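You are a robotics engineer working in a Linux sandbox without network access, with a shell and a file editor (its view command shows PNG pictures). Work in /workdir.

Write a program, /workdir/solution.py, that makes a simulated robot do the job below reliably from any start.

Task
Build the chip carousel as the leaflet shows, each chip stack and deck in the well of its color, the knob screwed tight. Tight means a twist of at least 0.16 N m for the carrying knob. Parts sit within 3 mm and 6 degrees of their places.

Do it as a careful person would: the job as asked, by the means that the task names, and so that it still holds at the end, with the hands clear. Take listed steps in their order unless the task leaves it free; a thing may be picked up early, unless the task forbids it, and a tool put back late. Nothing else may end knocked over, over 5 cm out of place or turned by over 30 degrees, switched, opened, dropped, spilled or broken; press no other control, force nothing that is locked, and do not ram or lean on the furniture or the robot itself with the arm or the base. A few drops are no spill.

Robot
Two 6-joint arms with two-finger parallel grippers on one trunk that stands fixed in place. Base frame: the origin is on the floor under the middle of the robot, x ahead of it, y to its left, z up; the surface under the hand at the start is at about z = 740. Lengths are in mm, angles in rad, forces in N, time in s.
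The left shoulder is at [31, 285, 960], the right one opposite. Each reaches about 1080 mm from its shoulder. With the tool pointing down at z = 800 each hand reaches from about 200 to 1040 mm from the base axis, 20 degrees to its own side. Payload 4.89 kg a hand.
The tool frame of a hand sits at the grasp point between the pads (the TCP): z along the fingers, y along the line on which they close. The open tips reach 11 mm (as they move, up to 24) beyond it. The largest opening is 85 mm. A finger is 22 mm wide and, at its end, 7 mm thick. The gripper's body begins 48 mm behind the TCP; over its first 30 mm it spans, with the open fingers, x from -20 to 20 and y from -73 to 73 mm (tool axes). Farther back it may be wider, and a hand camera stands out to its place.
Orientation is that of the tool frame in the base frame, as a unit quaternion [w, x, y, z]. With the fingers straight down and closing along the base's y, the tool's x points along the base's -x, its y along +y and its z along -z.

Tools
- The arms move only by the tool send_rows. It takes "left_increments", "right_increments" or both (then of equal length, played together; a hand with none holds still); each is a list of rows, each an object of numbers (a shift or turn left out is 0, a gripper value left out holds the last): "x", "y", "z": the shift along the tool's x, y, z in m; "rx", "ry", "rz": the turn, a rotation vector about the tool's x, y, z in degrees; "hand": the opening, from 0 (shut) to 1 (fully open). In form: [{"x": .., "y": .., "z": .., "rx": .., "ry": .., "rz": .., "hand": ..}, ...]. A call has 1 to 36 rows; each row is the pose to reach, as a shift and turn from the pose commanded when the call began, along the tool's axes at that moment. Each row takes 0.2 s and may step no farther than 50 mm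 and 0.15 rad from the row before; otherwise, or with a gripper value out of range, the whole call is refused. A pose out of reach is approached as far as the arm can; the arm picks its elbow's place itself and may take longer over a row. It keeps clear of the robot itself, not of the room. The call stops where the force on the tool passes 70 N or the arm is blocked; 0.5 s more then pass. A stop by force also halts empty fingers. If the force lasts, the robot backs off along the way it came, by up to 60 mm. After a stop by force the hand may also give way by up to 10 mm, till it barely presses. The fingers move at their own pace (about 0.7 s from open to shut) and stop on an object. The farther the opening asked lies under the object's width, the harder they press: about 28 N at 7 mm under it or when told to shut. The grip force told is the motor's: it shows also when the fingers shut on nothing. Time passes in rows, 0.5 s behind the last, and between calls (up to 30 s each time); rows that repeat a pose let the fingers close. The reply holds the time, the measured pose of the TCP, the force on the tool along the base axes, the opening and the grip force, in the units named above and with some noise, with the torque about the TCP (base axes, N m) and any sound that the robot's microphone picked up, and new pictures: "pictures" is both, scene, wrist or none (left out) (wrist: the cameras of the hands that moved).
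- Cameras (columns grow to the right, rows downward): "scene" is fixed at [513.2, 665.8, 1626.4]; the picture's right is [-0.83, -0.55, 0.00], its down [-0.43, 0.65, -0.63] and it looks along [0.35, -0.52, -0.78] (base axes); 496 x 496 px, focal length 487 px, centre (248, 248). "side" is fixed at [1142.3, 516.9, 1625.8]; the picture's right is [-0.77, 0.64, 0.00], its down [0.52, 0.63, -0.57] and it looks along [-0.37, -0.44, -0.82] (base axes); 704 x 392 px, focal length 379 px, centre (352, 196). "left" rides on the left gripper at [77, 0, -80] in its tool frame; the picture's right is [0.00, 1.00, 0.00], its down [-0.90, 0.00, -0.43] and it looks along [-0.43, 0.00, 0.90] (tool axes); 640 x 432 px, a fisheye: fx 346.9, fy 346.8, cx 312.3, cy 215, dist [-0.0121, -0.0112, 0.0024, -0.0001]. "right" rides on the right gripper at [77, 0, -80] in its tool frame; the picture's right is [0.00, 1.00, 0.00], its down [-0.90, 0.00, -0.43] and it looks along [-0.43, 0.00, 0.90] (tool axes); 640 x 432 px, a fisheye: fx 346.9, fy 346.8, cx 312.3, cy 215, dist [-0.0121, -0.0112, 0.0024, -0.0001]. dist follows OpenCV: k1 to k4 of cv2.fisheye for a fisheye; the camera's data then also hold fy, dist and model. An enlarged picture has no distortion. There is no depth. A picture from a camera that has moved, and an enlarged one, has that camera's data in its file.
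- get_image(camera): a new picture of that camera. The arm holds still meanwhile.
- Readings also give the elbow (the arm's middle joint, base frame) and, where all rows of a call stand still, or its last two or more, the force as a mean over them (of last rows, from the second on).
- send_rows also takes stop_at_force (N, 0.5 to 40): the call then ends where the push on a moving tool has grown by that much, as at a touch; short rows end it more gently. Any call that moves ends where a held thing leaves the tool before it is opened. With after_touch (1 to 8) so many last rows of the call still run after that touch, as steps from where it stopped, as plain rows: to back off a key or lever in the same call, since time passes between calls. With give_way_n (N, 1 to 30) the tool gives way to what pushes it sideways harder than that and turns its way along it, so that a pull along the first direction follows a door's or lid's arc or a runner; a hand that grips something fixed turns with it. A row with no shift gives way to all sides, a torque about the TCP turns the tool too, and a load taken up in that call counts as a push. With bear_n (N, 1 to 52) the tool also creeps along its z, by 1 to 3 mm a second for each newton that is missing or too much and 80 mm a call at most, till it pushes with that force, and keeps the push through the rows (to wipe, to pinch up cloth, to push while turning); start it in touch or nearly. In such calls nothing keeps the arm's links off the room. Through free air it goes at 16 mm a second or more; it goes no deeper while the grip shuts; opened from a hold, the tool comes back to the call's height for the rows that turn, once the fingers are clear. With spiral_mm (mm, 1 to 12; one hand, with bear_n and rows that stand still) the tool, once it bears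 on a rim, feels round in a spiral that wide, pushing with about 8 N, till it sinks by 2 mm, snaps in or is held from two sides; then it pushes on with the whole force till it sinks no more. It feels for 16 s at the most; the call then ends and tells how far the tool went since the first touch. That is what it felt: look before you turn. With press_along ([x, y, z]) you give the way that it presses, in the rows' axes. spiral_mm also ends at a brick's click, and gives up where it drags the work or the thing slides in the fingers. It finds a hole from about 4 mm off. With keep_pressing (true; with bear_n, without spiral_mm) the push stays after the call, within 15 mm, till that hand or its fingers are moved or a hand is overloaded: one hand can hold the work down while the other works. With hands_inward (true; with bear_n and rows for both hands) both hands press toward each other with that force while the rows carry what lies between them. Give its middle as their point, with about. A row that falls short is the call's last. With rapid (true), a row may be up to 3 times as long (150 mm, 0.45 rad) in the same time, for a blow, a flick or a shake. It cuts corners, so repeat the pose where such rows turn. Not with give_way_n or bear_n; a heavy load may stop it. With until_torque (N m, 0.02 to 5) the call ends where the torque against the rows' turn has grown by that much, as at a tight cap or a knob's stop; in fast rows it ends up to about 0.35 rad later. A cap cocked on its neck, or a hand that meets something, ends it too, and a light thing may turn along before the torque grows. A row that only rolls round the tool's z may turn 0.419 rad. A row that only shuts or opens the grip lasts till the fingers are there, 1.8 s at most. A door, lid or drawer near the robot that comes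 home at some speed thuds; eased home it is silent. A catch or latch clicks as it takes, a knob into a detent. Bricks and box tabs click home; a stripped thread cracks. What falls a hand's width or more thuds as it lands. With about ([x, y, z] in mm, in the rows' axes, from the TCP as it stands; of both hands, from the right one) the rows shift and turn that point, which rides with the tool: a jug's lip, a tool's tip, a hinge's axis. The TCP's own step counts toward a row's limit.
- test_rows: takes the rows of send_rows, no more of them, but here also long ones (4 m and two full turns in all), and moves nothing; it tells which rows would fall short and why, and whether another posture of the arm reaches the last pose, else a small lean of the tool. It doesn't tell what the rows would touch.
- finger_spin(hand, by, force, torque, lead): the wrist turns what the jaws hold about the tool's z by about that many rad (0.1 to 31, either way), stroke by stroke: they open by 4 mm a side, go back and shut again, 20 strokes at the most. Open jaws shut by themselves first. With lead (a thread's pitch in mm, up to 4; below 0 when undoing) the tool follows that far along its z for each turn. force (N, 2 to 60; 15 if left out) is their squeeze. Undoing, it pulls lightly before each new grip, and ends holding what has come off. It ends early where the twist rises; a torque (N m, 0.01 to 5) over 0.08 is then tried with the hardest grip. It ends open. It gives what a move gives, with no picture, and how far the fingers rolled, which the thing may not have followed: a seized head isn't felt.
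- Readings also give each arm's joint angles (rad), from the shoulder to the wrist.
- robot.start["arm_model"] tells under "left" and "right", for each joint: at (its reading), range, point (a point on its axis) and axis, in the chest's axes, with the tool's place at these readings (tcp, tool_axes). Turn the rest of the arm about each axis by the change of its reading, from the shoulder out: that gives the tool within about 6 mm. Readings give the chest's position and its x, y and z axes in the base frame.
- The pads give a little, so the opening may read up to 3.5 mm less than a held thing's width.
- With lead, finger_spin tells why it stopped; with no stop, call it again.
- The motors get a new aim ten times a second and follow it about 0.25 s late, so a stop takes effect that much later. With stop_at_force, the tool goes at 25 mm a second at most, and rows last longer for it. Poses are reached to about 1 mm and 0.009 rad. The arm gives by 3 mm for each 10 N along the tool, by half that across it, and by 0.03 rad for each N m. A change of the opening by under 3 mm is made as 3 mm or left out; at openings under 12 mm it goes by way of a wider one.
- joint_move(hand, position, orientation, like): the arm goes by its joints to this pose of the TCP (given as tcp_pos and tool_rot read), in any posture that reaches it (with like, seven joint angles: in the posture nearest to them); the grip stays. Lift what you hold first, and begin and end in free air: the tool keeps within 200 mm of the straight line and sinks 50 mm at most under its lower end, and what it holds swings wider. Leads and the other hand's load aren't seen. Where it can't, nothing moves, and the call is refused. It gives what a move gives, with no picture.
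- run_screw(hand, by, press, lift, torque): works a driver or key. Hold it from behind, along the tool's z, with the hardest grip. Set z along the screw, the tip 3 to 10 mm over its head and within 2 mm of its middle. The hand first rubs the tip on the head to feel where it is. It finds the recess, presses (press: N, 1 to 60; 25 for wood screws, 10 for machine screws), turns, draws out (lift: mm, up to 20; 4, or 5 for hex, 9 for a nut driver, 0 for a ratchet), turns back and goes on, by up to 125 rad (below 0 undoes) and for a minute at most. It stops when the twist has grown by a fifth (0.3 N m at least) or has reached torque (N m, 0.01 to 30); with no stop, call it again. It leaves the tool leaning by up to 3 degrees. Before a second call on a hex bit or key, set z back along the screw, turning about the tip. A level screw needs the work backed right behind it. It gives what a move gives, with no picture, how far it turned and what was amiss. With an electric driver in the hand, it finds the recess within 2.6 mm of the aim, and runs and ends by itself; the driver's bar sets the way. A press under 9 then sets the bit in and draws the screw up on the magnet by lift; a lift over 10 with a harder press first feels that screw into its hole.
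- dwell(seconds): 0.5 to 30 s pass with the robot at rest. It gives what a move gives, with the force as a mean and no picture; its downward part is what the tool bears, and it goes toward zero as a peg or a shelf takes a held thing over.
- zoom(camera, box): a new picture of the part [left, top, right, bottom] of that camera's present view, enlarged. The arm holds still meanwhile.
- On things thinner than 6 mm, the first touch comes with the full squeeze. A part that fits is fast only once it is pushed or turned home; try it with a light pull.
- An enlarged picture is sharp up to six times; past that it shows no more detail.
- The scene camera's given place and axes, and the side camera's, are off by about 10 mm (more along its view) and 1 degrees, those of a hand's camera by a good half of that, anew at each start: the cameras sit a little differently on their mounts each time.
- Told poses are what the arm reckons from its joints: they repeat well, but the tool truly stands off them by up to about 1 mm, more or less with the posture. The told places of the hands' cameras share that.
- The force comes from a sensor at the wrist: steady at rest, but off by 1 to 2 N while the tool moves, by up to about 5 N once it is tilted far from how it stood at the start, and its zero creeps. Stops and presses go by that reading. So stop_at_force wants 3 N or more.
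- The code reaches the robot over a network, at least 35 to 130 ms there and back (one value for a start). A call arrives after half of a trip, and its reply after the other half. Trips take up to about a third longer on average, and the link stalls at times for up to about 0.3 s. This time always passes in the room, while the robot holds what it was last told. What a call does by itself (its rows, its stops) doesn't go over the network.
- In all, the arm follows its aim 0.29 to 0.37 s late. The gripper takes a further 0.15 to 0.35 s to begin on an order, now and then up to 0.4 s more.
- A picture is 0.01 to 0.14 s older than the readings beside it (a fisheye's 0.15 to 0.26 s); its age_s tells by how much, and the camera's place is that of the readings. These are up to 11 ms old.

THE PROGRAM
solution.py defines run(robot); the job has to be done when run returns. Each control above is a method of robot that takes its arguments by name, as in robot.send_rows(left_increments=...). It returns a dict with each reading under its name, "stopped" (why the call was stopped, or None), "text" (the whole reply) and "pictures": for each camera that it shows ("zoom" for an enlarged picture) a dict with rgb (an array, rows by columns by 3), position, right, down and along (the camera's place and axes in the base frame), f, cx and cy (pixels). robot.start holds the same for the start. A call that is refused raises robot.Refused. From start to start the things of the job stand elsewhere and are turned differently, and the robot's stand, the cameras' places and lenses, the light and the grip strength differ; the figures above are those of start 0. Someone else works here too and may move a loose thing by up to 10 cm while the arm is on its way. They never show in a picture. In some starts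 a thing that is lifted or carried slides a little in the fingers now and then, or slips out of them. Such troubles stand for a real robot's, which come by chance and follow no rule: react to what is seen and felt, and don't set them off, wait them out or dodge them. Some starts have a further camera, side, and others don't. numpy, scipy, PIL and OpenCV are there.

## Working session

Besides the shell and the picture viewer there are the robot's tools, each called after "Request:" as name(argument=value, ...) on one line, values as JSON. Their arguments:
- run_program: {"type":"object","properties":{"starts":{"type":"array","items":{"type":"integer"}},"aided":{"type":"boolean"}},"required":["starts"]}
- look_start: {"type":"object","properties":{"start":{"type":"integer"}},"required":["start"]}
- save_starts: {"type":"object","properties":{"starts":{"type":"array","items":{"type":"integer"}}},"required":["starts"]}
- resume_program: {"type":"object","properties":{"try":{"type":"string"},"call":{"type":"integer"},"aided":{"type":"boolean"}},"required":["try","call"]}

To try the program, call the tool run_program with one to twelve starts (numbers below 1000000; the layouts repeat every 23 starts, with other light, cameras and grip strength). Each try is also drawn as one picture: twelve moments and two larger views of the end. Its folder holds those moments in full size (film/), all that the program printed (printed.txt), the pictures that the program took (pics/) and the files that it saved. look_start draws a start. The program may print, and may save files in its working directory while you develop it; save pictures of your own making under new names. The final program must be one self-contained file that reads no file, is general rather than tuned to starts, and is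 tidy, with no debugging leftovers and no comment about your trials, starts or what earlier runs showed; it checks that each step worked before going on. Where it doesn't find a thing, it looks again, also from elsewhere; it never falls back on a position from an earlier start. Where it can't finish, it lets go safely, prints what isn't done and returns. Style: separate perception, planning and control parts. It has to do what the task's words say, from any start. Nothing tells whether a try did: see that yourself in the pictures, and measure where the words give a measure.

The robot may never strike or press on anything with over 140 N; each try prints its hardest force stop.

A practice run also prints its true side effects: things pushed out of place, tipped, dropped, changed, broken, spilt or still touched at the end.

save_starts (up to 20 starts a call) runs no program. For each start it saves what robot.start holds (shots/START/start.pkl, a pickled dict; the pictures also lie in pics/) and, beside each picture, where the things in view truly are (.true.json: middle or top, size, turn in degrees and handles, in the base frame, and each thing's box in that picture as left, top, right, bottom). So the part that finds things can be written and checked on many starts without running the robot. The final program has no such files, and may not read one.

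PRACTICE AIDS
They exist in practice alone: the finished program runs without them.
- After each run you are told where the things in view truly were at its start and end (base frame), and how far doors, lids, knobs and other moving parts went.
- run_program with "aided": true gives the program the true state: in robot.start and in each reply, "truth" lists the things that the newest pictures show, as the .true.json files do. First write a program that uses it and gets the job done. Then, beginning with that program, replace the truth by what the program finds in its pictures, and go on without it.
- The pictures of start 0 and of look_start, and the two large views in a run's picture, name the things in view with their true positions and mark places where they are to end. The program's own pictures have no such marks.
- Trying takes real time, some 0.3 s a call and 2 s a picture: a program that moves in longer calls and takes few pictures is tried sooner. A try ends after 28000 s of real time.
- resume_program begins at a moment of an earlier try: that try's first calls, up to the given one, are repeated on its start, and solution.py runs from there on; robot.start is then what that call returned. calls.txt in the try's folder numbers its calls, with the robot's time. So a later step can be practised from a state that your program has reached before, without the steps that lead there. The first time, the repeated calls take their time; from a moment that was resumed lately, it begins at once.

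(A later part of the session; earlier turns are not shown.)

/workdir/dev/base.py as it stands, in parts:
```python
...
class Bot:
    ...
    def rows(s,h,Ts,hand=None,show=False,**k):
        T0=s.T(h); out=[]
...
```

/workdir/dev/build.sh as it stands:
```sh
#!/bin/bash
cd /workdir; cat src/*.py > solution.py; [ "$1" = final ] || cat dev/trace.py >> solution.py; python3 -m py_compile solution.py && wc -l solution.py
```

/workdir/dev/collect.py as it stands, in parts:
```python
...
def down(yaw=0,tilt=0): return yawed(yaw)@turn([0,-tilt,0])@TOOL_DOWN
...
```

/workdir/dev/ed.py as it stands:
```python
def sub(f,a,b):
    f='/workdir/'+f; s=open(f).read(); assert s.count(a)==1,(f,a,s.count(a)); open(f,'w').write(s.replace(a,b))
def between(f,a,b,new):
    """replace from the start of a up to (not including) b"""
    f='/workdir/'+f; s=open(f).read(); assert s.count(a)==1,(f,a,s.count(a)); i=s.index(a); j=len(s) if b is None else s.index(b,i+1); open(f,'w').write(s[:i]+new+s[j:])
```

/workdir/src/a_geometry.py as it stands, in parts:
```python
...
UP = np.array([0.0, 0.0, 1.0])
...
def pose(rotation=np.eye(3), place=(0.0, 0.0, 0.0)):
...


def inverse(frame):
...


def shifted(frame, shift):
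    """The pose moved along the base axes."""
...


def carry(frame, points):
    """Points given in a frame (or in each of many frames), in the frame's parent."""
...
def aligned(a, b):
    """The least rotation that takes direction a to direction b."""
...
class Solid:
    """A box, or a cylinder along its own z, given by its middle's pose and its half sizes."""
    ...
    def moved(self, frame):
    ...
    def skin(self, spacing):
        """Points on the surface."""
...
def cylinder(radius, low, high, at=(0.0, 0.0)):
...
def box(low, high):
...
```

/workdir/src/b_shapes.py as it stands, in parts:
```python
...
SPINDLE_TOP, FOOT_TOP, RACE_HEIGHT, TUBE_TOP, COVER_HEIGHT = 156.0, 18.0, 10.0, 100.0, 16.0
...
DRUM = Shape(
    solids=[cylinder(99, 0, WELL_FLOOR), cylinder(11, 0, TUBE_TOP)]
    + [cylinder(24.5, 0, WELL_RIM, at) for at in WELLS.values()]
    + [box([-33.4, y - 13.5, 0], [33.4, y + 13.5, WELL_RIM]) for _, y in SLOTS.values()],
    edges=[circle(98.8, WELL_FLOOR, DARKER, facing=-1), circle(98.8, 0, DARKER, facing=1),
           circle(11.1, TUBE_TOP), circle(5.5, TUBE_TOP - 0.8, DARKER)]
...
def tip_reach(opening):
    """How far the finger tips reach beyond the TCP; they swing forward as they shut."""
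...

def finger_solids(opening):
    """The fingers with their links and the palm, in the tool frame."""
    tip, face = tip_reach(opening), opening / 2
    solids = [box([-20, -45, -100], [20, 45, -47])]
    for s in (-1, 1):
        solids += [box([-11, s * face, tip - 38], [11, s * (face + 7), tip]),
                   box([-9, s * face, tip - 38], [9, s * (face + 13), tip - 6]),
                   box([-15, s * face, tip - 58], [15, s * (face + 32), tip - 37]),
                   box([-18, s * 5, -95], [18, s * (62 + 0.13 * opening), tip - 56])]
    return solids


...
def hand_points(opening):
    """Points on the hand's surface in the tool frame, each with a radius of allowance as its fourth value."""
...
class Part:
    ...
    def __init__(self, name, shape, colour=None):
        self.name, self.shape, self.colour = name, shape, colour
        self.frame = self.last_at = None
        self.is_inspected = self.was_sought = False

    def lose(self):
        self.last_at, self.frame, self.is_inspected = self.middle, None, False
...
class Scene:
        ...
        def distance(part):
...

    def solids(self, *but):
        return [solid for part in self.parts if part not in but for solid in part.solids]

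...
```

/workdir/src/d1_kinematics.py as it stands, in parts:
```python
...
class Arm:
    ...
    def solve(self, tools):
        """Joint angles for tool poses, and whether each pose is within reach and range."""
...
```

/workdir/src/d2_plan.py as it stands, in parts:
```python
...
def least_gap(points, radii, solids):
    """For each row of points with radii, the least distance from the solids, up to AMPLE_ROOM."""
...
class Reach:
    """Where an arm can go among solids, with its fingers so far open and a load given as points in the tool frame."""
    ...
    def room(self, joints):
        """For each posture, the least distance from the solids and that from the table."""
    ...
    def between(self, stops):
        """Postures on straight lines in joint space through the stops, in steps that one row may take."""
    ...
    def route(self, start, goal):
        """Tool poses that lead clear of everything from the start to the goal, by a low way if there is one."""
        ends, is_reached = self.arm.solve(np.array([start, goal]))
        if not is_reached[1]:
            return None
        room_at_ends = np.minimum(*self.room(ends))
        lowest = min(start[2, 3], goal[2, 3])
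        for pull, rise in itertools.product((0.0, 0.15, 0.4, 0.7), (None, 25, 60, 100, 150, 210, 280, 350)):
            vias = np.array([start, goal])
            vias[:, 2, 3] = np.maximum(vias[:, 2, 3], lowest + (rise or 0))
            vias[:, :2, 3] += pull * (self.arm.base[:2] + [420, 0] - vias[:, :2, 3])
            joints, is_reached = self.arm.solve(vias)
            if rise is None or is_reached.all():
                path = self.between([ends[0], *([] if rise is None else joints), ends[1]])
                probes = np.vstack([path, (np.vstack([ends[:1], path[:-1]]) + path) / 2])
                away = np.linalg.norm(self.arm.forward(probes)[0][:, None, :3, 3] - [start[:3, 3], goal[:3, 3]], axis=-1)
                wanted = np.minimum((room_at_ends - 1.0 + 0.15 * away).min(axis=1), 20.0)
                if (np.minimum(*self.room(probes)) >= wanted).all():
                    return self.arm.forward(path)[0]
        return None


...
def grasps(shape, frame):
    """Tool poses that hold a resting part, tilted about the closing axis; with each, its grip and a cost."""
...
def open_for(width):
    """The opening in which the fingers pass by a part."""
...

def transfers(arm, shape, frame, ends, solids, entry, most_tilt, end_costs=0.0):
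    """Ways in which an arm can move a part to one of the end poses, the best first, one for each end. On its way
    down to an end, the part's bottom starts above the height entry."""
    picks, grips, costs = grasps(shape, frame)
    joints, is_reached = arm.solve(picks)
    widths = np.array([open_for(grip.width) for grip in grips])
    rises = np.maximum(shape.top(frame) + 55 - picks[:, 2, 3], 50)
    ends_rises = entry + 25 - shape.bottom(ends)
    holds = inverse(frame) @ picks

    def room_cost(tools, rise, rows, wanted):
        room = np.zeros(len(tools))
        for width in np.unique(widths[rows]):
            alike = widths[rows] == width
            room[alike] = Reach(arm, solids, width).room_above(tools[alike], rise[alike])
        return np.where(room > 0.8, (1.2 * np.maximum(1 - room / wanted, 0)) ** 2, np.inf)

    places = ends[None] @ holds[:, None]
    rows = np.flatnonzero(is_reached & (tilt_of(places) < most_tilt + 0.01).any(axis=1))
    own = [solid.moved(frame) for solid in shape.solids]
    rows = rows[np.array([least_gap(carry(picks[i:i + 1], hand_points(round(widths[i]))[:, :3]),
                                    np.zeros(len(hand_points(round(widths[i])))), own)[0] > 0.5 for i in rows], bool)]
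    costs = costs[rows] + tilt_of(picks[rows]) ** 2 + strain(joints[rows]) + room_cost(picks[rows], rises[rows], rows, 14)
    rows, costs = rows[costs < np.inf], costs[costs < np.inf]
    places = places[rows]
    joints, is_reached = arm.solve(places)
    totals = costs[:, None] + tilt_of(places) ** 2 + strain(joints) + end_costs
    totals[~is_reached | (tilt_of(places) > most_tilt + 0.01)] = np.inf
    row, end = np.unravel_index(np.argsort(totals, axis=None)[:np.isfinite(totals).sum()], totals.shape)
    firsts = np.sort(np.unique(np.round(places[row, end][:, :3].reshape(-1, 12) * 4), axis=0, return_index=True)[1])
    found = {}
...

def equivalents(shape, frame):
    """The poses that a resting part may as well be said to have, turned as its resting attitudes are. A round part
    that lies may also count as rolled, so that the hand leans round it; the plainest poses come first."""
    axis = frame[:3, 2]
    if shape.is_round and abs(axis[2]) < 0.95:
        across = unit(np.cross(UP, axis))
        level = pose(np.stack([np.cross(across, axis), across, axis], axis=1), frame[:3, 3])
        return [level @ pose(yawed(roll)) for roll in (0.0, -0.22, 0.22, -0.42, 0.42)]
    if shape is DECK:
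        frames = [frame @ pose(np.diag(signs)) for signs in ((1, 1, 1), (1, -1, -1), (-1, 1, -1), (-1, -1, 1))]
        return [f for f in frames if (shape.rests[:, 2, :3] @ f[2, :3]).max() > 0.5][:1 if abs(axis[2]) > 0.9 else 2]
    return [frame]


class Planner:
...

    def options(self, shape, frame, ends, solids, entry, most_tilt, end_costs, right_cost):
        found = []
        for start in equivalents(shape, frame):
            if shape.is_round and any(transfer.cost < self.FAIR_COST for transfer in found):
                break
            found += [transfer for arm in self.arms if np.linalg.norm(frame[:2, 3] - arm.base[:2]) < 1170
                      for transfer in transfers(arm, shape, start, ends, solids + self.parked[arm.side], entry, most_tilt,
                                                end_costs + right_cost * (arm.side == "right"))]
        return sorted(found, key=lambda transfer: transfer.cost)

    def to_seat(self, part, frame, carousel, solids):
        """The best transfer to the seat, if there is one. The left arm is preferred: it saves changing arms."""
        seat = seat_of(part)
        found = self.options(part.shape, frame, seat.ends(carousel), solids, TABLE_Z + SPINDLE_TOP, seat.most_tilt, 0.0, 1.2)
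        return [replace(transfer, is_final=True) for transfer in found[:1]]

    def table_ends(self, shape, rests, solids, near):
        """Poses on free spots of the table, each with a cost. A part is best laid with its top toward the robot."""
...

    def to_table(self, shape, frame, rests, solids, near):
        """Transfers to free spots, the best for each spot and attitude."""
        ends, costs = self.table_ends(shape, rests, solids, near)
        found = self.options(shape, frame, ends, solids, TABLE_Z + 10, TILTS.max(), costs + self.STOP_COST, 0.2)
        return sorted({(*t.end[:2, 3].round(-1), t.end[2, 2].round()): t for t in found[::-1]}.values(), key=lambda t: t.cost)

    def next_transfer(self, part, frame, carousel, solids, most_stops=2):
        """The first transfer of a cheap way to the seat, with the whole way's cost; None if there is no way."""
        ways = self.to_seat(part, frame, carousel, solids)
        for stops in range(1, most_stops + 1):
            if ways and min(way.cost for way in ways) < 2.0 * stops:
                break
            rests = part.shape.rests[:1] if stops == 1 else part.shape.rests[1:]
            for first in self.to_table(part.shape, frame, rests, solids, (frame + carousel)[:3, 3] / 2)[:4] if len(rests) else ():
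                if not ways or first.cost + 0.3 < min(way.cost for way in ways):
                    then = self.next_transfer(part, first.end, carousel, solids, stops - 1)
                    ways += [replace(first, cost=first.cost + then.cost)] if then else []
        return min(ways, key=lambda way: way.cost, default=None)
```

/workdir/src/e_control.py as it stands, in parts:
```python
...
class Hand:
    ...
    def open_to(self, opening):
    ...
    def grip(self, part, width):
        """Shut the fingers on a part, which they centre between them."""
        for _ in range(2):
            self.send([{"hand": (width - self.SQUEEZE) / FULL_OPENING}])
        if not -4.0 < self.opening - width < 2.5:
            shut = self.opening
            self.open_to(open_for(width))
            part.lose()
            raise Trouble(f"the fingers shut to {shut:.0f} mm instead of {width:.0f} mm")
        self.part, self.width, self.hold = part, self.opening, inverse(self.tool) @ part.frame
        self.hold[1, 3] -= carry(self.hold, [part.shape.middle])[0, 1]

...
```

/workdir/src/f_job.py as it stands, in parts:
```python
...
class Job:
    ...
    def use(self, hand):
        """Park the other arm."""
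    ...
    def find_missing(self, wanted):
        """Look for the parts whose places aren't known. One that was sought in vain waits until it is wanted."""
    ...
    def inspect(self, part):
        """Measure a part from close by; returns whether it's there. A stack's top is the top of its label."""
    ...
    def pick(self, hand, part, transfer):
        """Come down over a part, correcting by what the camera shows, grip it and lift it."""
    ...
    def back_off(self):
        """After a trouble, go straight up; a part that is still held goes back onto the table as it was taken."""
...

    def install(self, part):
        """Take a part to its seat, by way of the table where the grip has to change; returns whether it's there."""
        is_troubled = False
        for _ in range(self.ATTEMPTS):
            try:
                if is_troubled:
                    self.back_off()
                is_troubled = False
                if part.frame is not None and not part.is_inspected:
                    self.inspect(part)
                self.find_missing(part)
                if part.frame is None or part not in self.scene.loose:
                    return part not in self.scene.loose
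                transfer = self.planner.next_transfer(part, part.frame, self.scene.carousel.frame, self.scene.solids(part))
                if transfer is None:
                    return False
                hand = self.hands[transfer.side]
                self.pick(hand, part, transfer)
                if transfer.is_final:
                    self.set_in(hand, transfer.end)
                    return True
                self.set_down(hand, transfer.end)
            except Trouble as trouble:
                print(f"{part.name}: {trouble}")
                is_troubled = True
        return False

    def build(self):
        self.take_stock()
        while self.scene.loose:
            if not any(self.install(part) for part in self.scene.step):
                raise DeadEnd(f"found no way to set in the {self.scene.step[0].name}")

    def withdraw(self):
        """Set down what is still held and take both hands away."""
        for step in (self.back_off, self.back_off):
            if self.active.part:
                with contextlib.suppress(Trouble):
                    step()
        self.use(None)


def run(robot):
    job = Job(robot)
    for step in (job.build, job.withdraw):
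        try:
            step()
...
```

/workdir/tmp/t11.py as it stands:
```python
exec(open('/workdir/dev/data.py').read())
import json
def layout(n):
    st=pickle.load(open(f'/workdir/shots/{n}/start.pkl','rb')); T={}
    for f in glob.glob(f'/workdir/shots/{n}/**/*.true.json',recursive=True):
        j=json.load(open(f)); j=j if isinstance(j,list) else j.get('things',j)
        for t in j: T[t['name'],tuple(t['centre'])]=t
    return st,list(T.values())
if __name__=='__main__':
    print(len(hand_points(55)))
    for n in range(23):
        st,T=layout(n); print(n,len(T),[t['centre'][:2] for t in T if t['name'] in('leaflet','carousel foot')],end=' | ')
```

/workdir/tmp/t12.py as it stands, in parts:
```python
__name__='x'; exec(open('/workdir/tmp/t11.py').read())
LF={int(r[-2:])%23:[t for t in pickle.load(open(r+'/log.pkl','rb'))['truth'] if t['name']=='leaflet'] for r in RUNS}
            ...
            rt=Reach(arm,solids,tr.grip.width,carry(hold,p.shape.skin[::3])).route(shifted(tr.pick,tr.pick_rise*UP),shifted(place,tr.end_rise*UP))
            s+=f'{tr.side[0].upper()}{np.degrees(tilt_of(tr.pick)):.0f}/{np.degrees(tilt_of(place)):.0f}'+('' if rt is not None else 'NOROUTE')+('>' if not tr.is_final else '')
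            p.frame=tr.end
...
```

```bash
cd /workdir; sed -n '/INSTALL drum/,/INSTALL blue deck/p' runs/012_start41/trace.txt | tail -24 | cut -c1-330; grep -h -B3 -A4 spiral_mm runs/012_*/trace.txt | grep -v TEXT | cut -c1-200 | sed "s/'press_along.*\]}//"; grep -h -A1 spiral_mm runs/012_*/trace.txt | grep TEXT | cut -c60-400
```

```text
  81 t176.9 l send_r n1  at[694.  462.7 833.7] w21.6 F[-0.6 -0.2  1.1] T[-2. -8.  4.] 
  82 t179.2 l send_r n8  at[693.6 462.8 894.1] w21.6 F[-0.2  0.  -3.4] T[ 2. -1. -1.] 
SET_IN left 
  83 t183.2 l send_r n16  at[ 748.3  205.6 1016.4] w21.2 F[-0.5  0.2 -3. ] T[-2. -7.  0.] 
  FIT#12 rest:measure ASM s0.00 c0 at[748.7 204.8 818. ] d[0.  0.  0.6] r[0. 0. 0.] ERR[-0.3  1.8  0. ] tilt0/0.0
  85 t186.5 l send_r n9  at[ 582.3   39.4 1015.9] w21.2 F[-0.2  0.1 -3.5] T[ 0. -1.  0.] 
  FIT#13 rest:measure ASM s0.94 c260 at[747.8 204.  817.9] d[-0.9 -0.8  0.5] r[0. 0. 0.] ERR[-1.2  1.  -0.1] tilt0/0.0
  87 t189.3 l send_r n9  at[ 750.1  204.3 1015.6] w21.2 F[-0.4 -0.2 -3.1] T[ 3. -5.  0.] 
  FIT#14 held:measure_hold DRUM s0.83 c661 at[749.6 204.8 971.1] d[ 0.3  0.2 -0.3] r[ 0.1 -0.2  0.7] ERR[-0.4  0.8 -0.9] tilt1/0.4
  89 t191.2 l send_r n3  at[ 749.   204.  1015.5] w21.2 F[-0.2  0.3 -3.4] T[-3. -3.  2.] 
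  90 t192.9 l send_r n5 {'stop_at_force': 4.0} at[ 748.3  203.1 1002.2] w21.2 F[-0.4  0.  -4.3] T[ 0. -7.  1.] 
  FIT#15 rest:measure ASM s0.00 c0 at[747.8 204.  818. ] d[0.  0.  0.1] r[0. 0. 0.] ERR[-1.2  1.   0. ] tilt0/0.0
  FIT#16 held:measure_hold DRUM s0.82 c661 at[747.3 203.5 957.7] d[0. 0. 0.] r[ 0. -0.  0.] ERR[-0.7  1.5 -0.3] tilt0/0.3
  93 t194.9 l send_r n3  at[748.3 204.  998.4] w21.2 F[-0.2  0.  -3.7] T[ 1. -4.  0.] 
  94 t199.2 l send_r n18 {'stop_at_force': 4.0} at[749.1 204.2 982.9] w21.2 F[-0.5  0.4 -3.5] T[-5. -9.  0.] 
  95 t203.7 l send_r n31 {'stop_at_force': 4.0} at[749.1 203.6 915.3] w21.2 F[ 0.5  0.1 -3.9] T[1. 0. 1.] stopped in row 19 (left hand): TOUCH
  FIT#17 held:measure_hold DRUM s0.84 c655 at[748.6 204.1 870.8] d[ 0.6  0.2 -0. ] r[ 0.3 -1.   1.3] ERR[-0.4  1.1 -1.2] tilt1/0.7
  97 t216.1 l send_r n3 {'bear_n': 8, 'spiral_mm': 5, 'press_along': [-0.012078139966445169, -0.0014457773502880556, 0.9999260113942454]} at[747.5 204.2 861.7] w20.4 F[ 1.3  0.  -2.6] T[10.  1.  1.] stopped in row 3 (left hand): it sank and bears again, or is held from two sides
    TEXT left joints allow a turn about the tool's z of: [2.967, -2.967] | the left tool went since the first touch: [-1.2, 0.6, -0.2] | stopped in row 3 (left hand): it sank and bears again, or is held from two sides; the commanded pose is now the measured one
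  98 t217.7 l send_r n8 {'stop_at_force': 4.0} at[748.9 204.7 862. ] w20.4 F[-0.1  0.  -3.3] T[-2.  1. -1.] stopped in row 5 (left hand): TOUCH
  99 t219.2 l send_r n1  at[747.9 204.6 861.3] w37.2 F[0.3 0.  0. ] T[ 1.  4. -1.] 
  100 t223.0 l send_r n15  at[ 747.5  204.7 1014.7] w37.2 F[-0.5  0.6 -0.4] T[-9. -8.  0.] 
  FIT#18 seat:is_seated DRUM s0.87 c902 at[748.2 204.8 817.8] d[ 0.4  0.7 -0.1] r[ 0.   0.2 -0.1] ERR[-0.8  1.8 -0.2] tilt0/0.2
INSTALL blue deck
  94 t201.0 l send_r n19 {'stop_at_force': 4.0} at[805.1  98.1 982.4] w20.5 F[-0.9  0.7 -2.5] T[-11. -12.   1.] 
  95 t204.4 l send_r n31 {'stop_at_force': 4.0} at[805.7  99.1 934.5] w20.5 F[-1.5  1.6 -4.2] T[-8. -4. -2.] stopped in row 14 (left hand): TOUCH
  FIT#17 held:measure_hold DRUM s0.78 c660 at[805.4  99.9 890.1] d[-0.6  0.2  0.1] r[0.5 1.3 0.4] ERR[-0.6 -0.1 -0.9] tilt2/1.6
  97 t217.6 l send_r n3 {'bear_n': 8, 'spiral_mm': 5,  at[805.4  99.5 862. ] w20.5 F[-2.7  2.9  2.1] T[ 8. 11.  2.] 
  98 t219.0 l send_r n9 {'stop_at_force': 4.0} at[805.1  99.6 862. ] w20.5 F[-3.9  3.5  1.6] T[-11.   3.   1.] stopped in row 4 (left hand): TOUCH
  99 t220.8 l send_r n1  at[805.1  99.6 862. ] w36.1 F[ 0.4 -0.2  1.2] T[1. 8. 1.] 
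  100 t224.5 l send_r n15  at[ 805.5   98.8 1013.9] w36.1 F[-0.4 -0.1 -0.4] T[ 0. -5.  0.] 
--
  469 t937.3 l send_r n19 {'stop_at_force': 4.0} at[805.9  99.5 916.8] w31.7 F[-0.4  0.6  0.1] T[-11.  -5.  -1.] 
  470 t938.6 l send_r n6 {'stop_at_force': 4.0} at[806.   99.4 912.4] w31.7 F[-0.2  0.4 -0.1] T[-7.  8. -1.] stopped in row 4 (left hand): TOUCH
  FIT#112 held:measure_hold COVER s0.91 c210 at[806.1 100.  891.3] d[-0.  0.  0.] r[0.3 0.8 0. ] ERR[ 0.1 -0.  -0.7] tilt1/1.2
  472 t947.7 l send_r n3 {'bear_n': 8, 'spiral_mm': 5,  at[806.3  99.1 896.5] w29.7 F[1.2 2.  2. ] T[-18.   7.  -2.] s
  473 t949.4 l send_r n7 {'stop_at_force': 4.0} at[806.4  99.  896.5] w29.7 F[0.7 1.2 1.4] T[-18.   7.  -1.] stopped in row 6 (left hand): TOUCH
  474 t951.0 l send_r n1  at[806.4  99.  896.5] w47.3 F[0.6 0.8 1.2] T[-14.  10.  -2.] 
  475 t953.1 l send_r n7  at[806.3  99.3 949.7] w47.3 F[-0.1 -0.3  0.3] T[ 3. -1. -2.] 
--
  481 t963.6 l send_r n18 {'stop_at_force': 4.0} at[738.2 205.7 917.5] w31.1 F[ 0.2  1.1 -0.2] T[-18.   4.  -1.] 
  482 t965.0 l send_r n6 {'stop_at_force': 4.0} at[737.9 206.1 912.1] w31.1 F[-0.2  0.7 -0.4] T[-10.   2.  -2.] stopped in row 4 (left hand): TOUCH
  FIT#113 held:measure_hold COVER s0.84 c227 at[738.  206.4 890.9] d[-0.1  0.   0. ] r[0.3 0.7 0. ] ERR[-0.   0.4 -0.1] tilt1/0.9
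  484 t975.9 l send_r n3 {'bear_n': 8, 'spiral_mm': 5,  at[739.4 206.8 896.8] w29.7 F[0.8 0.5 0.9] T[-18.   7.   1.] s
  485 t977.4 l send_r n7 {'stop_at_force': 4.0} at[739.3 206.7 896.7] w29.7 F[0.4 0.9 1. ] T[-17.   5.  -1.] stopped in row 5 (left hand): TOUCH
  486 t978.8 l send_r n1  at[739.2 206.7 896.8] w45.9 F[0.1 1.2 0.3] T[-17.   3.  -1.] 
  487 t981.0 l send_r n7  at[739.3 206.6 949.2] w45.9 F[0.2 1.2 0.2] T[-18.   4.  -2.] 
--
  110 t224.0 l send_r n18 {'stop_at_force': 4.0} at[807.   51.1 982.8] w21.1 F[-0.7  0.3 -2.8] T[ -8. -11.  -2.] 
  111 t227.6 l send_r n31 {'stop_at_force': 4.0} at[806.8  51.2 932.3] w21.1 F[-0.5 -0.9 -3.7] T[-15.  -3.   0.] stopped in row 15 (left hand): TOUCH
  FIT#21 held:measure_hold DRUM s0.81 c661 at[806.1  51.6 887.8] d[-0.  -0.2 -0. ] r[-0.3  0.1 -0.4] ERR[ 1.1  0.6 -0.2] tilt0/0.2
  113 t241.8 l send_r n3 {'bear_n': 8, 'spiral_mm': 5,  at[804.7  50.6 861.2] w20.5 F[-1.6 -0.1 -1.5] T[-6. -8. -1.] sto
  114 t243.2 l send_r n6 {'stop_at_force': 4.0} at[804.7  50.7 861.2] w20.5 F[-0.7  0.1 -2.4] T[ -7. -11.   0.] stopped in row 4 (left hand): TOUCH
  115 t244.5 l send_r n1  at[805.   49.8 861.1] w36.1 F[-0.9 -0.1  0.1] T[ -3. -11.   2.] 
  116 t248.2 l send_r n15  at[ 804.5   50.4 1014.2] w36.1 F[-0.2  0.4 -0.5] T[-9. -4. -2.] 
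--
  93 t200.1 l send_r n18 {'stop_at_force': 4.0} at[803.8 150.  983.1] w20.3 F[ 0.2 -0.1 -3.4] T[4. 1. 1.] 
  94 t204.7 l send_r n31 {'stop_at_force': 4.0} at[804.3 149.9 913.2] w20.3 F[ 0.7 -0.5 -3.9] T[4. 4. 0.] stopped in row 20 (left hand): TOUCH
  FIT#17 held:measure_hold DRUM s0.77 c665 at[803.7 150.1 868.7] d[0.4 0.  0. ] r[-0.  -0.9  0.1] ERR[-0.3  0.1 -0.3] tilt1/0.8
  96 t215.3 l send_r n3 {'bear_n': 8, 'spiral_mm': 5,  at[805.9 149.2 861.8] w20.3 F[-0.4 -0.3 -2. ] T[4. 2. 1.] stop
  97 t216.6 l send_r n7 {'stop_at_force': 4.0} at[806.  149.3 861.8] w20.3 F[-0.3 -0.2 -2.3] T[6. 5. 1.] stopped in row 4 (left hand): TOUCH
  98 t217.9 l send_r n1  at[806.1 149.3 861.9] w35.9 F[ 0.  -0.1  0. ] T[ 3. -1.  0.] 
  99 t221.6 l send_r n15  at[ 806.6  150.6 1015.1] w35.9 F[ 0.5  0.  -0.2] T[ 1.  8. -1.] 
--
  94 t199.2 l send_r n18 {'stop_at_force': 4.0} at[749.1 204.2 982.9] w21.2 F[-0.5  0.4 -3.5] T[-5. -9.  0.] 
  95 t203.7 l send_r n31 {'stop_at_force': 4.0} at[749.1 203.6 915.3] w21.2 F[ 0.5  0.1 -3.9] T[1. 0. 1.] stopped in row 19 (left hand): TOUCH
  FIT#17 held:measure_hold DRUM s0.84 c655 at[748.6 204.1 870.8] d[ 0.6  0.2 -0. ] r[ 0.3 -1.   1.3] ERR[-0.4  1.1 -1.2] tilt1/0.7
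  97 t216.1 l send_r n3 {'bear_n': 8, 'spiral_mm': 5,  at[747.5 204.2 861.7] w20.4 F[ 1.3  0.  -2.6] T[10.  1.  1.] s
  98 t217.7 l send_r n8 {'stop_at_force': 4.0} at[748.9 204.7 862. ] w20.4 F[-0.1  0.  -3.3] T[-2.  1. -1.] stopped in row 5 (left hand): TOUCH
  99 t219.2 l send_r n1  at[747.9 204.6 861.3] w37.2 F[0.3 0.  0. ] T[ 1.  4. -1.] 
  100 t223.0 l send_r n15  at[ 747.5  204.7 1014.7] w37.2 F[-0.5  0.6 -0.4] T[-9. -8.  0.] 
--
  451 t898.9 l send_r n19 {'stop_at_force': 4.0} at[747.8 204.2 917.1] w31.6 F[-0.3 -0.6 -0.6] T[11. -4.  1.] 
  452 t900.6 l send_r n6 {'stop_at_force': 4.0} at[748.3 203.9 906. ] w31.6 F[ 1.1  0.9 -1.3] T[-3.  3.  1.] stopped in row 5 (left hand): TOUCH
  FIT#110 held:measure_hold COVER s0.89 c244 at[748.7 204.  884.9] d[-0. -0.  0.] r[ 0. -0. -0.] ERR[-0.3  1.  -1.1] tilt0/0.4
  454 t907.7 l send_r n3 {'bear_n': 8, 'spiral_mm': 5,  at[748.2 205.2 895.3] w29.6 F[-1.6 -0.9 -0.2] T[2. 6. 0.] stopp
  455 t909.0 l send_r n5 {'stop_at_force': 4.0} at[748.2 205.  895.2] w29.6 F[-0.9 -1.   0.3] T[3. 2. 0.] stopped in row 4 (left hand): TOUCH
  456 t910.4 l send_r n1  at[748.2 205.1 895.2] w47.2 F[-0.1  0.2  0.2] T[-1. -3.  0.] 
  457 t912.5 l send_r n7  at[748.4 205.1 947.9] w47.2 F[ 0.1 -0.3 -0.6] T[7. 2. 1.] 
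.967, -2.967]
.967, -2.967] | the left tool went since the first touch: [1.0, -0.1, -0.6] | stopped in row 3 (left hand): it sank and bears again, or is held from two sides; the commanded pose is now the measured one
.967, -3.142] | the left tool went since the first touch: [1.4, 0.6, -0.4] | stopped in row 3 (left hand): it sank and bears again, or is held from two sides; the commanded pose is now the measured one
.793, -3.142] | the left tool went since the first touch: [-1.2, -0.5, -1.3] | stopped in row 3 (left hand): it sank and bears again, or is held from two sides; the commanded pose is now the measured one
.967, -3.142] | the left tool went since the first touch: [1.5, -0.4, -0.1] | stopped in row 3 (left hand): it sank and bears again, or is held from two sides; the commanded pose is now the measured one
.967, -2.967] | the left tool went since the first touch: [-1.2, 0.6, -0.2] | stopped in row 3 (left hand): it sank and bears again, or is held from two sides; the commanded pose is now the measured one
.967, -2.967] | the left tool went since the first touch: [-0.1, 1.3, -1.0] | stopped in row 3 (left hand): it sank and bears again, or is held from two sides; the commanded pose is now the measured one
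```

```bash
cd /workdir; python3 - <<'E'
exec(open('/workdir/dev/ed.py').read())
f='src/b_shapes.py'
between(f,'def finger_solids(','    for s in (-1, 1):\n        solids +=','''def inner_links(opening):
    """The two links that slant from the palm to the fingers, in the tool frame."""
    ends = np.array([[[0, s * 12.7, -77.5], [0, s * (opening / 2 + 7.5), tip_reach(opening) - 45]] for s in (-1, 1)])
    return [Solid(pose(aligned(UP, b - a), (a + b) / 2), [19.5, 6.0, 28.6], False) for a, b in ends]


def finger_solids(opening):
    """The fingers with their links and the palm, in the tool frame."""
    tip, face = tip_reach(opening), opening / 2
    solids = [box([-20, -45, -100], [20, 45, -47]), *inner_links(opening)]
''')
sub(f,"        self.is_inspected = self.was_sought = False\n","        self.is_inspected = self.was_sought = False\n        self.setbacks = []  # the transfers that went wrong\n")
sub(f,'''    def solids(self, *but):''','''    def under_drum(self):
        """The loose parts that the drum's rim would meet on its way down."""
        sweep = cylinder(104, FOOT_TOP + 6, SPINDLE_TOP).moved(self.carousel.frame)
        return [part for part in self.loose if part.shape is not DRUM and part.frame is not None
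                and sweep.distance(carry(part.frame, part.shape.skin)).min() < 0]

    def solids(self, *but):''')
f='src/d2_plan.py'
sub(f,'''def transfers(arm, shape, frame, ends, solids, entry, most_tilt, end_costs=0.0):''','''def fits_hand(shape, hold, width):
    """Whether a part so held is clear of the open hand, and of the links as the fingers shut."""
    points = carry(inverse(hold), hand_points(round(open_for(width)))[:, :3])
    return (least_gap(points[None], np.zeros(len(points)), shape.solids)[0] > 0.5
            and all(link.distance(carry(hold, shape.skin)).min() > 0 for link in inner_links(width)))


def transfers(arm, part, frame, ends, solids, entry, most_tilt, end_costs=0.0):''')
sub(f,'''    picks, grips, costs = grasps(shape, frame)
''','''    shape = part.shape
    picks, grips, costs = grasps(shape, frame)
    for setback in part.setbacks:
        is_alike = np.linalg.norm(picks[:, :3, :3] - setback.pick[:3, :3], axis=(1, 2)) < 0.4
        costs += 0.4 * (1 + is_alike) * [grip is setback.grip and arm.side == setback.side for grip in grips]
''')
between(f,'    own = [solid.moved(frame)','    costs = costs[rows] + tilt','''    rows = rows[np.array([fits_hand(shape, inverse(holds[i]), grips[i].width) for i in rows], bool)]
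''')
s=open('/workdir/'+f).read()
s=s.replace('def options(self, shape,','def options(self, part,').replace('''equivalents(shape, frame):
            if shape.is_round''','''equivalents(part.shape, frame):
            if part.shape.is_round''').replace('transfers(arm, shape, start','transfers(arm, part, start').replace('self.options(part.shape,','self.options(part,').replace('def to_table(self, shape,','def to_table(self, part,').replace('''self.table_ends(shape, rests, solids, near)
        found = self.options(shape,''','''self.table_ends(part.shape, rests, solids, near)
        found = self.options(part,''').replace('self.to_table(part.shape,','self.to_table(part,')
s=s.replace('''    def next_transfer(''','''    def aside(self, part, solids):
        """The best transfer to a free spot, if there is one."""
        return self.to_table(part, part.frame, part.shape.rests, solids, part.middle)[:1]

    def next_transfer(''')
open('/workdir/'+f,'w').write(s)
f='src/e_control.py'
sub(f,"self.open_to(open_for(width))\n            part.lose()","self.open_to(open_for(max(width, shut)))\n            part.lose()")
f='src/f_job.py'
between(f,'    def install(self','    def build(self','''    def choose(self, part):
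        """The part to move next on the way to setting one in, with its transfer; that is None if there is no way."""
        for other in self.scene.under_drum() if part.shape is DRUM else ():
            if other.is_inspected or self.inspect(other):
                for transfer in self.planner.aside(other, self.scene.solids(other)):
                    return other, transfer
        return part, self.planner.next_transfer(part, part.frame, self.scene.carousel.frame, self.scene.solids(part))

    def carry_out(self, part, transfer):
        hand = self.hands[transfer.side]
        try:
            self.pick(hand, part, transfer)
            (self.set_in if transfer.is_final else self.set_down)(hand, transfer.end)
        except Trouble:
            part.setbacks.append(transfer)
            raise

    def install(self, part):
        """Take a part to its seat, by way of the table where the grip has to change; returns whether it's there."""
        is_troubled = False
        for _ in range(self.ATTEMPTS):
            try:
                if is_troubled:
                    self.back_off()
                is_troubled = False
                if part.frame is not None and not part.is_inspected:
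                    self.inspect(part)
                self.find_missing(part)
                if part in self.scene.loose and part.frame is not None:
                    mover, transfer = self.choose(part)
                    if transfer is None:
                        break
                    self.carry_out(mover, transfer)
                if part not in self.scene.loose or part.frame is None:
                    break
            except Trouble as trouble:
                print(f"{part.name}: {trouble}")
                is_troubled = True
        if is_troubled:
            self.back_off()
        return part not in self.scene.loose

''')
between(f,'    def withdraw(self','def run(robot)','''    def withdraw(self):
        """Go up, set down what is still held, and take both hands away."""
        for _ in range(3):
            with contextlib.suppress(Trouble):
                self.back_off()
            if not self.active.part:
                return self.use(None)


''')
E
(SEED=3 python3 tmp/t12.py $(seq 0 22) > tmp/o1 2>&1 & SEED=4 python3 tmp/t12.py $(seq 22 -1 0) > tmp/o2 2>&1; wait); cat tmp/o1 tmp/o2 | awk '{printf "%s %s; ", $1, $2}'; echo; grep -h -E 'FAIL|NOROUTE|Error' tmp/o1 tmp/o2; grep -h -E '^(8|18|17) ' tmp/o1 tmp/o2
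```

```text
0 15s/1; 1 14s/2; 2 18s/2; 3 26s/6; 4 17s/4; 5 13s/2; 6 18s/4; 7 11s/1; 8 16s/5; 9 14s/2; 10 19s/6; 11 12s/1; 12 16s/2; 13 13s/2; 14 22s/6; 15 17s/3; 16 23s/6; 17 22s/5; 18 33s/8; 19 26s/7; 20 17s/3; 21 16s/2; 22 23s/6; 22 22s/6; 21 20s/5; 20 15s/3; 19 24s/7; 18 18s/5; 17 16s/3; 16 22s/6; 15 22s/4; 14 20s/5; 13 12s/1; 12 17s/2; 11 12s/2; 10 14s/1; 9 15s/2; 8 16s/5; 7 12s/1; 6 19s/5; 5 14s/2; 4 19s/5; 3 27s/7; 2 21s/2; 1 16s/2; 0 16s/2; 
8 16s/5 ra:L40/40 dr:L0/0 de:R0/0>L10/10 de:R20/20 st:L45/45>L0/0 st:L45/45>L0/0 st:L42/50NOROUTE>L20/20 st:R40/50>L10/10 st:L45/45>L0/0 st:R35/55>L10/10 co:L10/10 kn:L0/0
8 16s/5 ra:L40/40 dr:L0/0 de:L20/20 de:R20/20>L0/0 st:L45/45>L0/0 st:L45/45>L0/0 st:L54/40>L20/20 st:L45/45>L0/0 st:L45/45>L0/0 st:R35/55>L10/10 co:L10/10 kn:L0/0
17 22s/5 ra:L40/40 dr:L0/0 de:L0/0 de:R50/50>L0/0 st:L0/0>L45/45>L0/0 st:L35/55>L0/0 st:L40/50>L0/0 st:L45/45>L0/0 st:R40/40>L50/40>L0/0 st:L45/45>L0/0 co:L10/10 kn:R10/10>L0/0
18 33s/8 ra:L40/40 dr:L0/0 de:L10/10 de:L0/0 st:L38/60>L0/0 st:L0/0>L45/45>L0/0 st:L38/60>L0/0 st:L30/30>L45/45>L0/0 st:R35/55>L0/0 st:R40/50>L0/0 co:L0/0 kn:L0/0
18 18s/5 ra:L40/40 dr:L0/0 de:L0/0 de:L0/0 st:L32/60>L0/0 st:L40/50>L0/0 st:L38/60>L0/0 st:L30/30>L45/45>L0/0 st:R35/55>L0/0 st:L35/55>L0/0 co:L0/0 kn:L0/0
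17 16s/3 ra:L40/40 dr:L0/0 de:L0/0 de:R50/50>L0/0 st:L0/0>L45/45>L0/0 st:L35/55>L0/0 st:L40/50>L0/0 st:L45/45>L0/0 st:R50/40>L10/10 st:L30/60>L0/0 co:L10/10 kn:R10/10>L0/0
8 16s/5 ra:L40/40 dr:L0/0 de:R0/0>L10/10 de:R20/20 st:L45/45>L0/0 st:L45/45>L0/0 st:L42/50NOROUTE>L20/20 st:R40/50>L10/10 st:L45/45>L0/0 st:R35/55>L10/10 co:L10/10 kn:L0/0
```

```bash
cd /workdir; sed -e "s/^            s+=f'{tr.side/            if rt is None: pickle.dump((arm,[(x.frame,x.half,x.is_round) for x in solids],tr.grip.width,carry(hold,p.shape.skin[::3]),shifted(tr.pick,tr.pick_rise*UP),shifted(place,tr.end_rise*UP)),open('tmp\/nr.pkl','wb')) if 0 else dbg(arm,solids,tr,hold,p,place)\n&/" tmp/t12.py > tmp/t22.py; python3 - <<'E'
s=open('/workdir/tmp/t22.py').read()
s=s.replace("rng=np","""def dbg(arm,solids,tr,hold,p,place):
    R=Reach(arm,solids,tr.grip.width,carry(hold,p.shape.skin[::3])); a,b=shifted(tr.pick,tr.pick_rise*UP),shifted(place,tr.end_rise*UP)
    print(a,b); e,ok=arm.solve(np.array([a,b])); print(e,ok,R.room(e))
    for pull in (0,.15,.4):
      for rise in (None,60,150):
        vias=np.array([a,b]); vias[:,2,3]=np.maximum(vias[:,2,3],min(a[2,3],b[2,3])+(rise or 0)); vias[:,:2,3]+=pull*(arm.base[:2]+[420,0]-vias[:,:2,3]); j,ok=arm.solve(vias)
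        path=R.between([e[0],*([] if rise is None else j),e[1]]); print(pull,rise,ok,np.minimum(*R.room(path)).round()[:14])
rng=np""",1)
open('/workdir/tmp/t22.py','w').write(s)
E
SEED=3 python3 tmp/t22.py 0 1 2 3 4 5 6 7 8 | grep -v 'ra:L'
```

```text
(no output)
```

```bash
cd /workdir; grep -c dbg tmp/t22.py; SEED=3 python3 tmp/t22.py 0 1 2 3 4 5 6 7 8 | tail -3; sed -n '/def dbg/,$p' tmp/t22.py | grep -n dbg
```

```text
2
6 16s/4 ra:L40/40 dr:L0/0 de:L0/0 de:L0/0 st:L10/10>L45/45>L0/0 st:L30/60>L0/0 st:L45/45>L0/0 st:L50/40>L0/0 st:R45/45>L0/0 st:L45/45>L0/0 co:L0/0 kn:L0/0
7 11s/1 ra:L40/40 dr:L0/0 de:L0/0 de:R0/0>L0/0 st:L45/45>L0/0 st:R42/55>L0/0 st:L35/55>L10/10 st:R30/60>L10/10 st:R40/50>L10/10 st:R45/45>L10/10 co:L20/20 kn:R0/0
8 15s/5 ra:L40/40 dr:L0/0 de:L20/20 de:R20/20>L0/0 st:L45/45>L0/0 st:L45/45>L0/0 st:L54/40>L20/20 st:L45/45>L0/0 st:L45/45>L0/0 st:R35/55>L10/10 co:L10/10 kn:L0/0
1:def dbg(arm,solids,tr,hold,p,place):
30:            if rt is None: pickle.dump((arm,[(x.frame,x.half,x.is_round) for x in solids],tr.grip.width,carry(hold,p.shape.skin[::3]),shifted(tr.pick,tr.pick_rise*UP),shifted(place,tr.end_rise*UP)),open('tmp/nr.pkl','wb')) if 0 else dbg(arm,solids,tr,hold,p,place)
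```

```bash
cd /workdir; SEED=4 python3 tmp/t22.py $(seq 22 -1 8) | grep -v 'ra:L'
```

```text
[[  -0.13   -0.98    0.18 1007.8 ]
 [  -0.77   -0.02   -0.64  103.63]
 [   0.63   -0.22   -0.75  833.9 ]
 [   0.      0.      0.      1.  ]] [[ -0.56   0.5    0.66 878.48]
 [  0.32   0.87  -0.38 -32.93]
 [ -0.77   0.    -0.64 848.18]
 [  0.     0.     0.     1.  ]]
[[ 0.03  1.44  0.2   1.9   0.88  1.63]
 [ 0.32  1.04  1.2   3.11  1.42 -0.13]] [ True  True] (array([30.  , 14.31]), array([63.02, 35.  ]))
0 None [ True  True] [30. 30. 30. 30. 30. 29. 19. 11.  5.  1. -1.  0.  5. 10.]
0 60 [False  True] [30. 30. 30. 30. 30. 30. 30. 30. 30. 30. 30. 30. 30. 30.]
0 150 [False  True] [30. 30. 30. 30. 30. 30. 30. 30. 30. 30. 30. 30. 30. 30.]
0.15 None [ True  True] [30. 30. 30. 30. 30. 29. 19. 11.  5.  1. -1.  0.  5. 10.]
0.15 60 [ True  True] [30. 30. 30. 30. 30. 30. 23. 17. 10.  5.  1. -3. -7. -7.]
0.15 150 [ True  True] [30. 30. 30. 30. 30. 30. 30. 30. 30. 30. 30. 30. 30. 30.]
0.4 None [ True  True] [30. 30. 30. 30. 30. 29. 19. 11.  5.  1. -1.  0.  5. 10.]
0.4 60 [ True  True] [30. 30. 30. 30. 26. 17. 13.  4.  1. -4. -4. -6. -8. -8.]
0.4 150 [ True  True] [30. 30. 30. 30. 30. 30. 30. 30. 30. 30. 30. 30. 30. 30.]
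```

```bash
cd /workdir; python3 - <<'E'
exec(open('/workdir/dev/ed.py').read())
f='src/d2_plan.py'
sub(f,'''        for pull, rise in itertools.product((0.0, 0.15, 0.4, 0.7), (None, 25, 60, 100, 150, 210, 280, 350)):''',
'''        for (margin, gain), pull, rise in itertools.product(((20.0, 0.15), (9.0, 0.02)), (0.0, 0.15, 0.4, 0.7),
                                                            (None, 25, 60, 100, 150, 210, 280, 350)):''')
sub(f,"(room_at_ends - 1.0 + 0.15 * away).min(axis=1), 20.0)","(room_at_ends - 1.0 + gain * away).min(axis=1), margin)")
E
SEED=4 python3 tmp/t22.py $(seq 22 -1 8) | tail -1; sed -n '/def install/,/def build/p' src/f_job.py; dev/build.sh
```

```text
8 18s/6 ra:L40/40 dr:L0/0 de:R0/0>L10/10 de:R20/20 st:L45/45>L0/0 st:L45/45>L0/0 st:L42/50>L20/20 st:R40/50>L10/10 st:L45/45>L0/0 st:R35/55>L10/10 co:L10/10 kn:L0/0
    def install(self, part):
        """Take a part to its seat, by way of the table where the grip has to change; returns whether it's there."""
        is_troubled = False
        for _ in range(self.ATTEMPTS):
            try:
                if is_troubled:
                    self.back_off()
                is_troubled = False
                if part.frame is not None and not part.is_inspected:
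                    self.inspect(part)
                self.find_missing(part)
                if part in self.scene.loose and part.frame is not None:
                    mover, transfer = self.choose(part)
                    if transfer is None:
                        break
                    self.carry_out(mover, transfer)
                if part not in self.scene.loose or part.frame is None:
                    break
            except Trouble as trouble:
                print(f"{part.name}: {trouble}")
                is_troubled = True
        if is_troubled:
            self.back_off()
        return part not in self.scene.loose

    def build(self):
1972 solution.py
```

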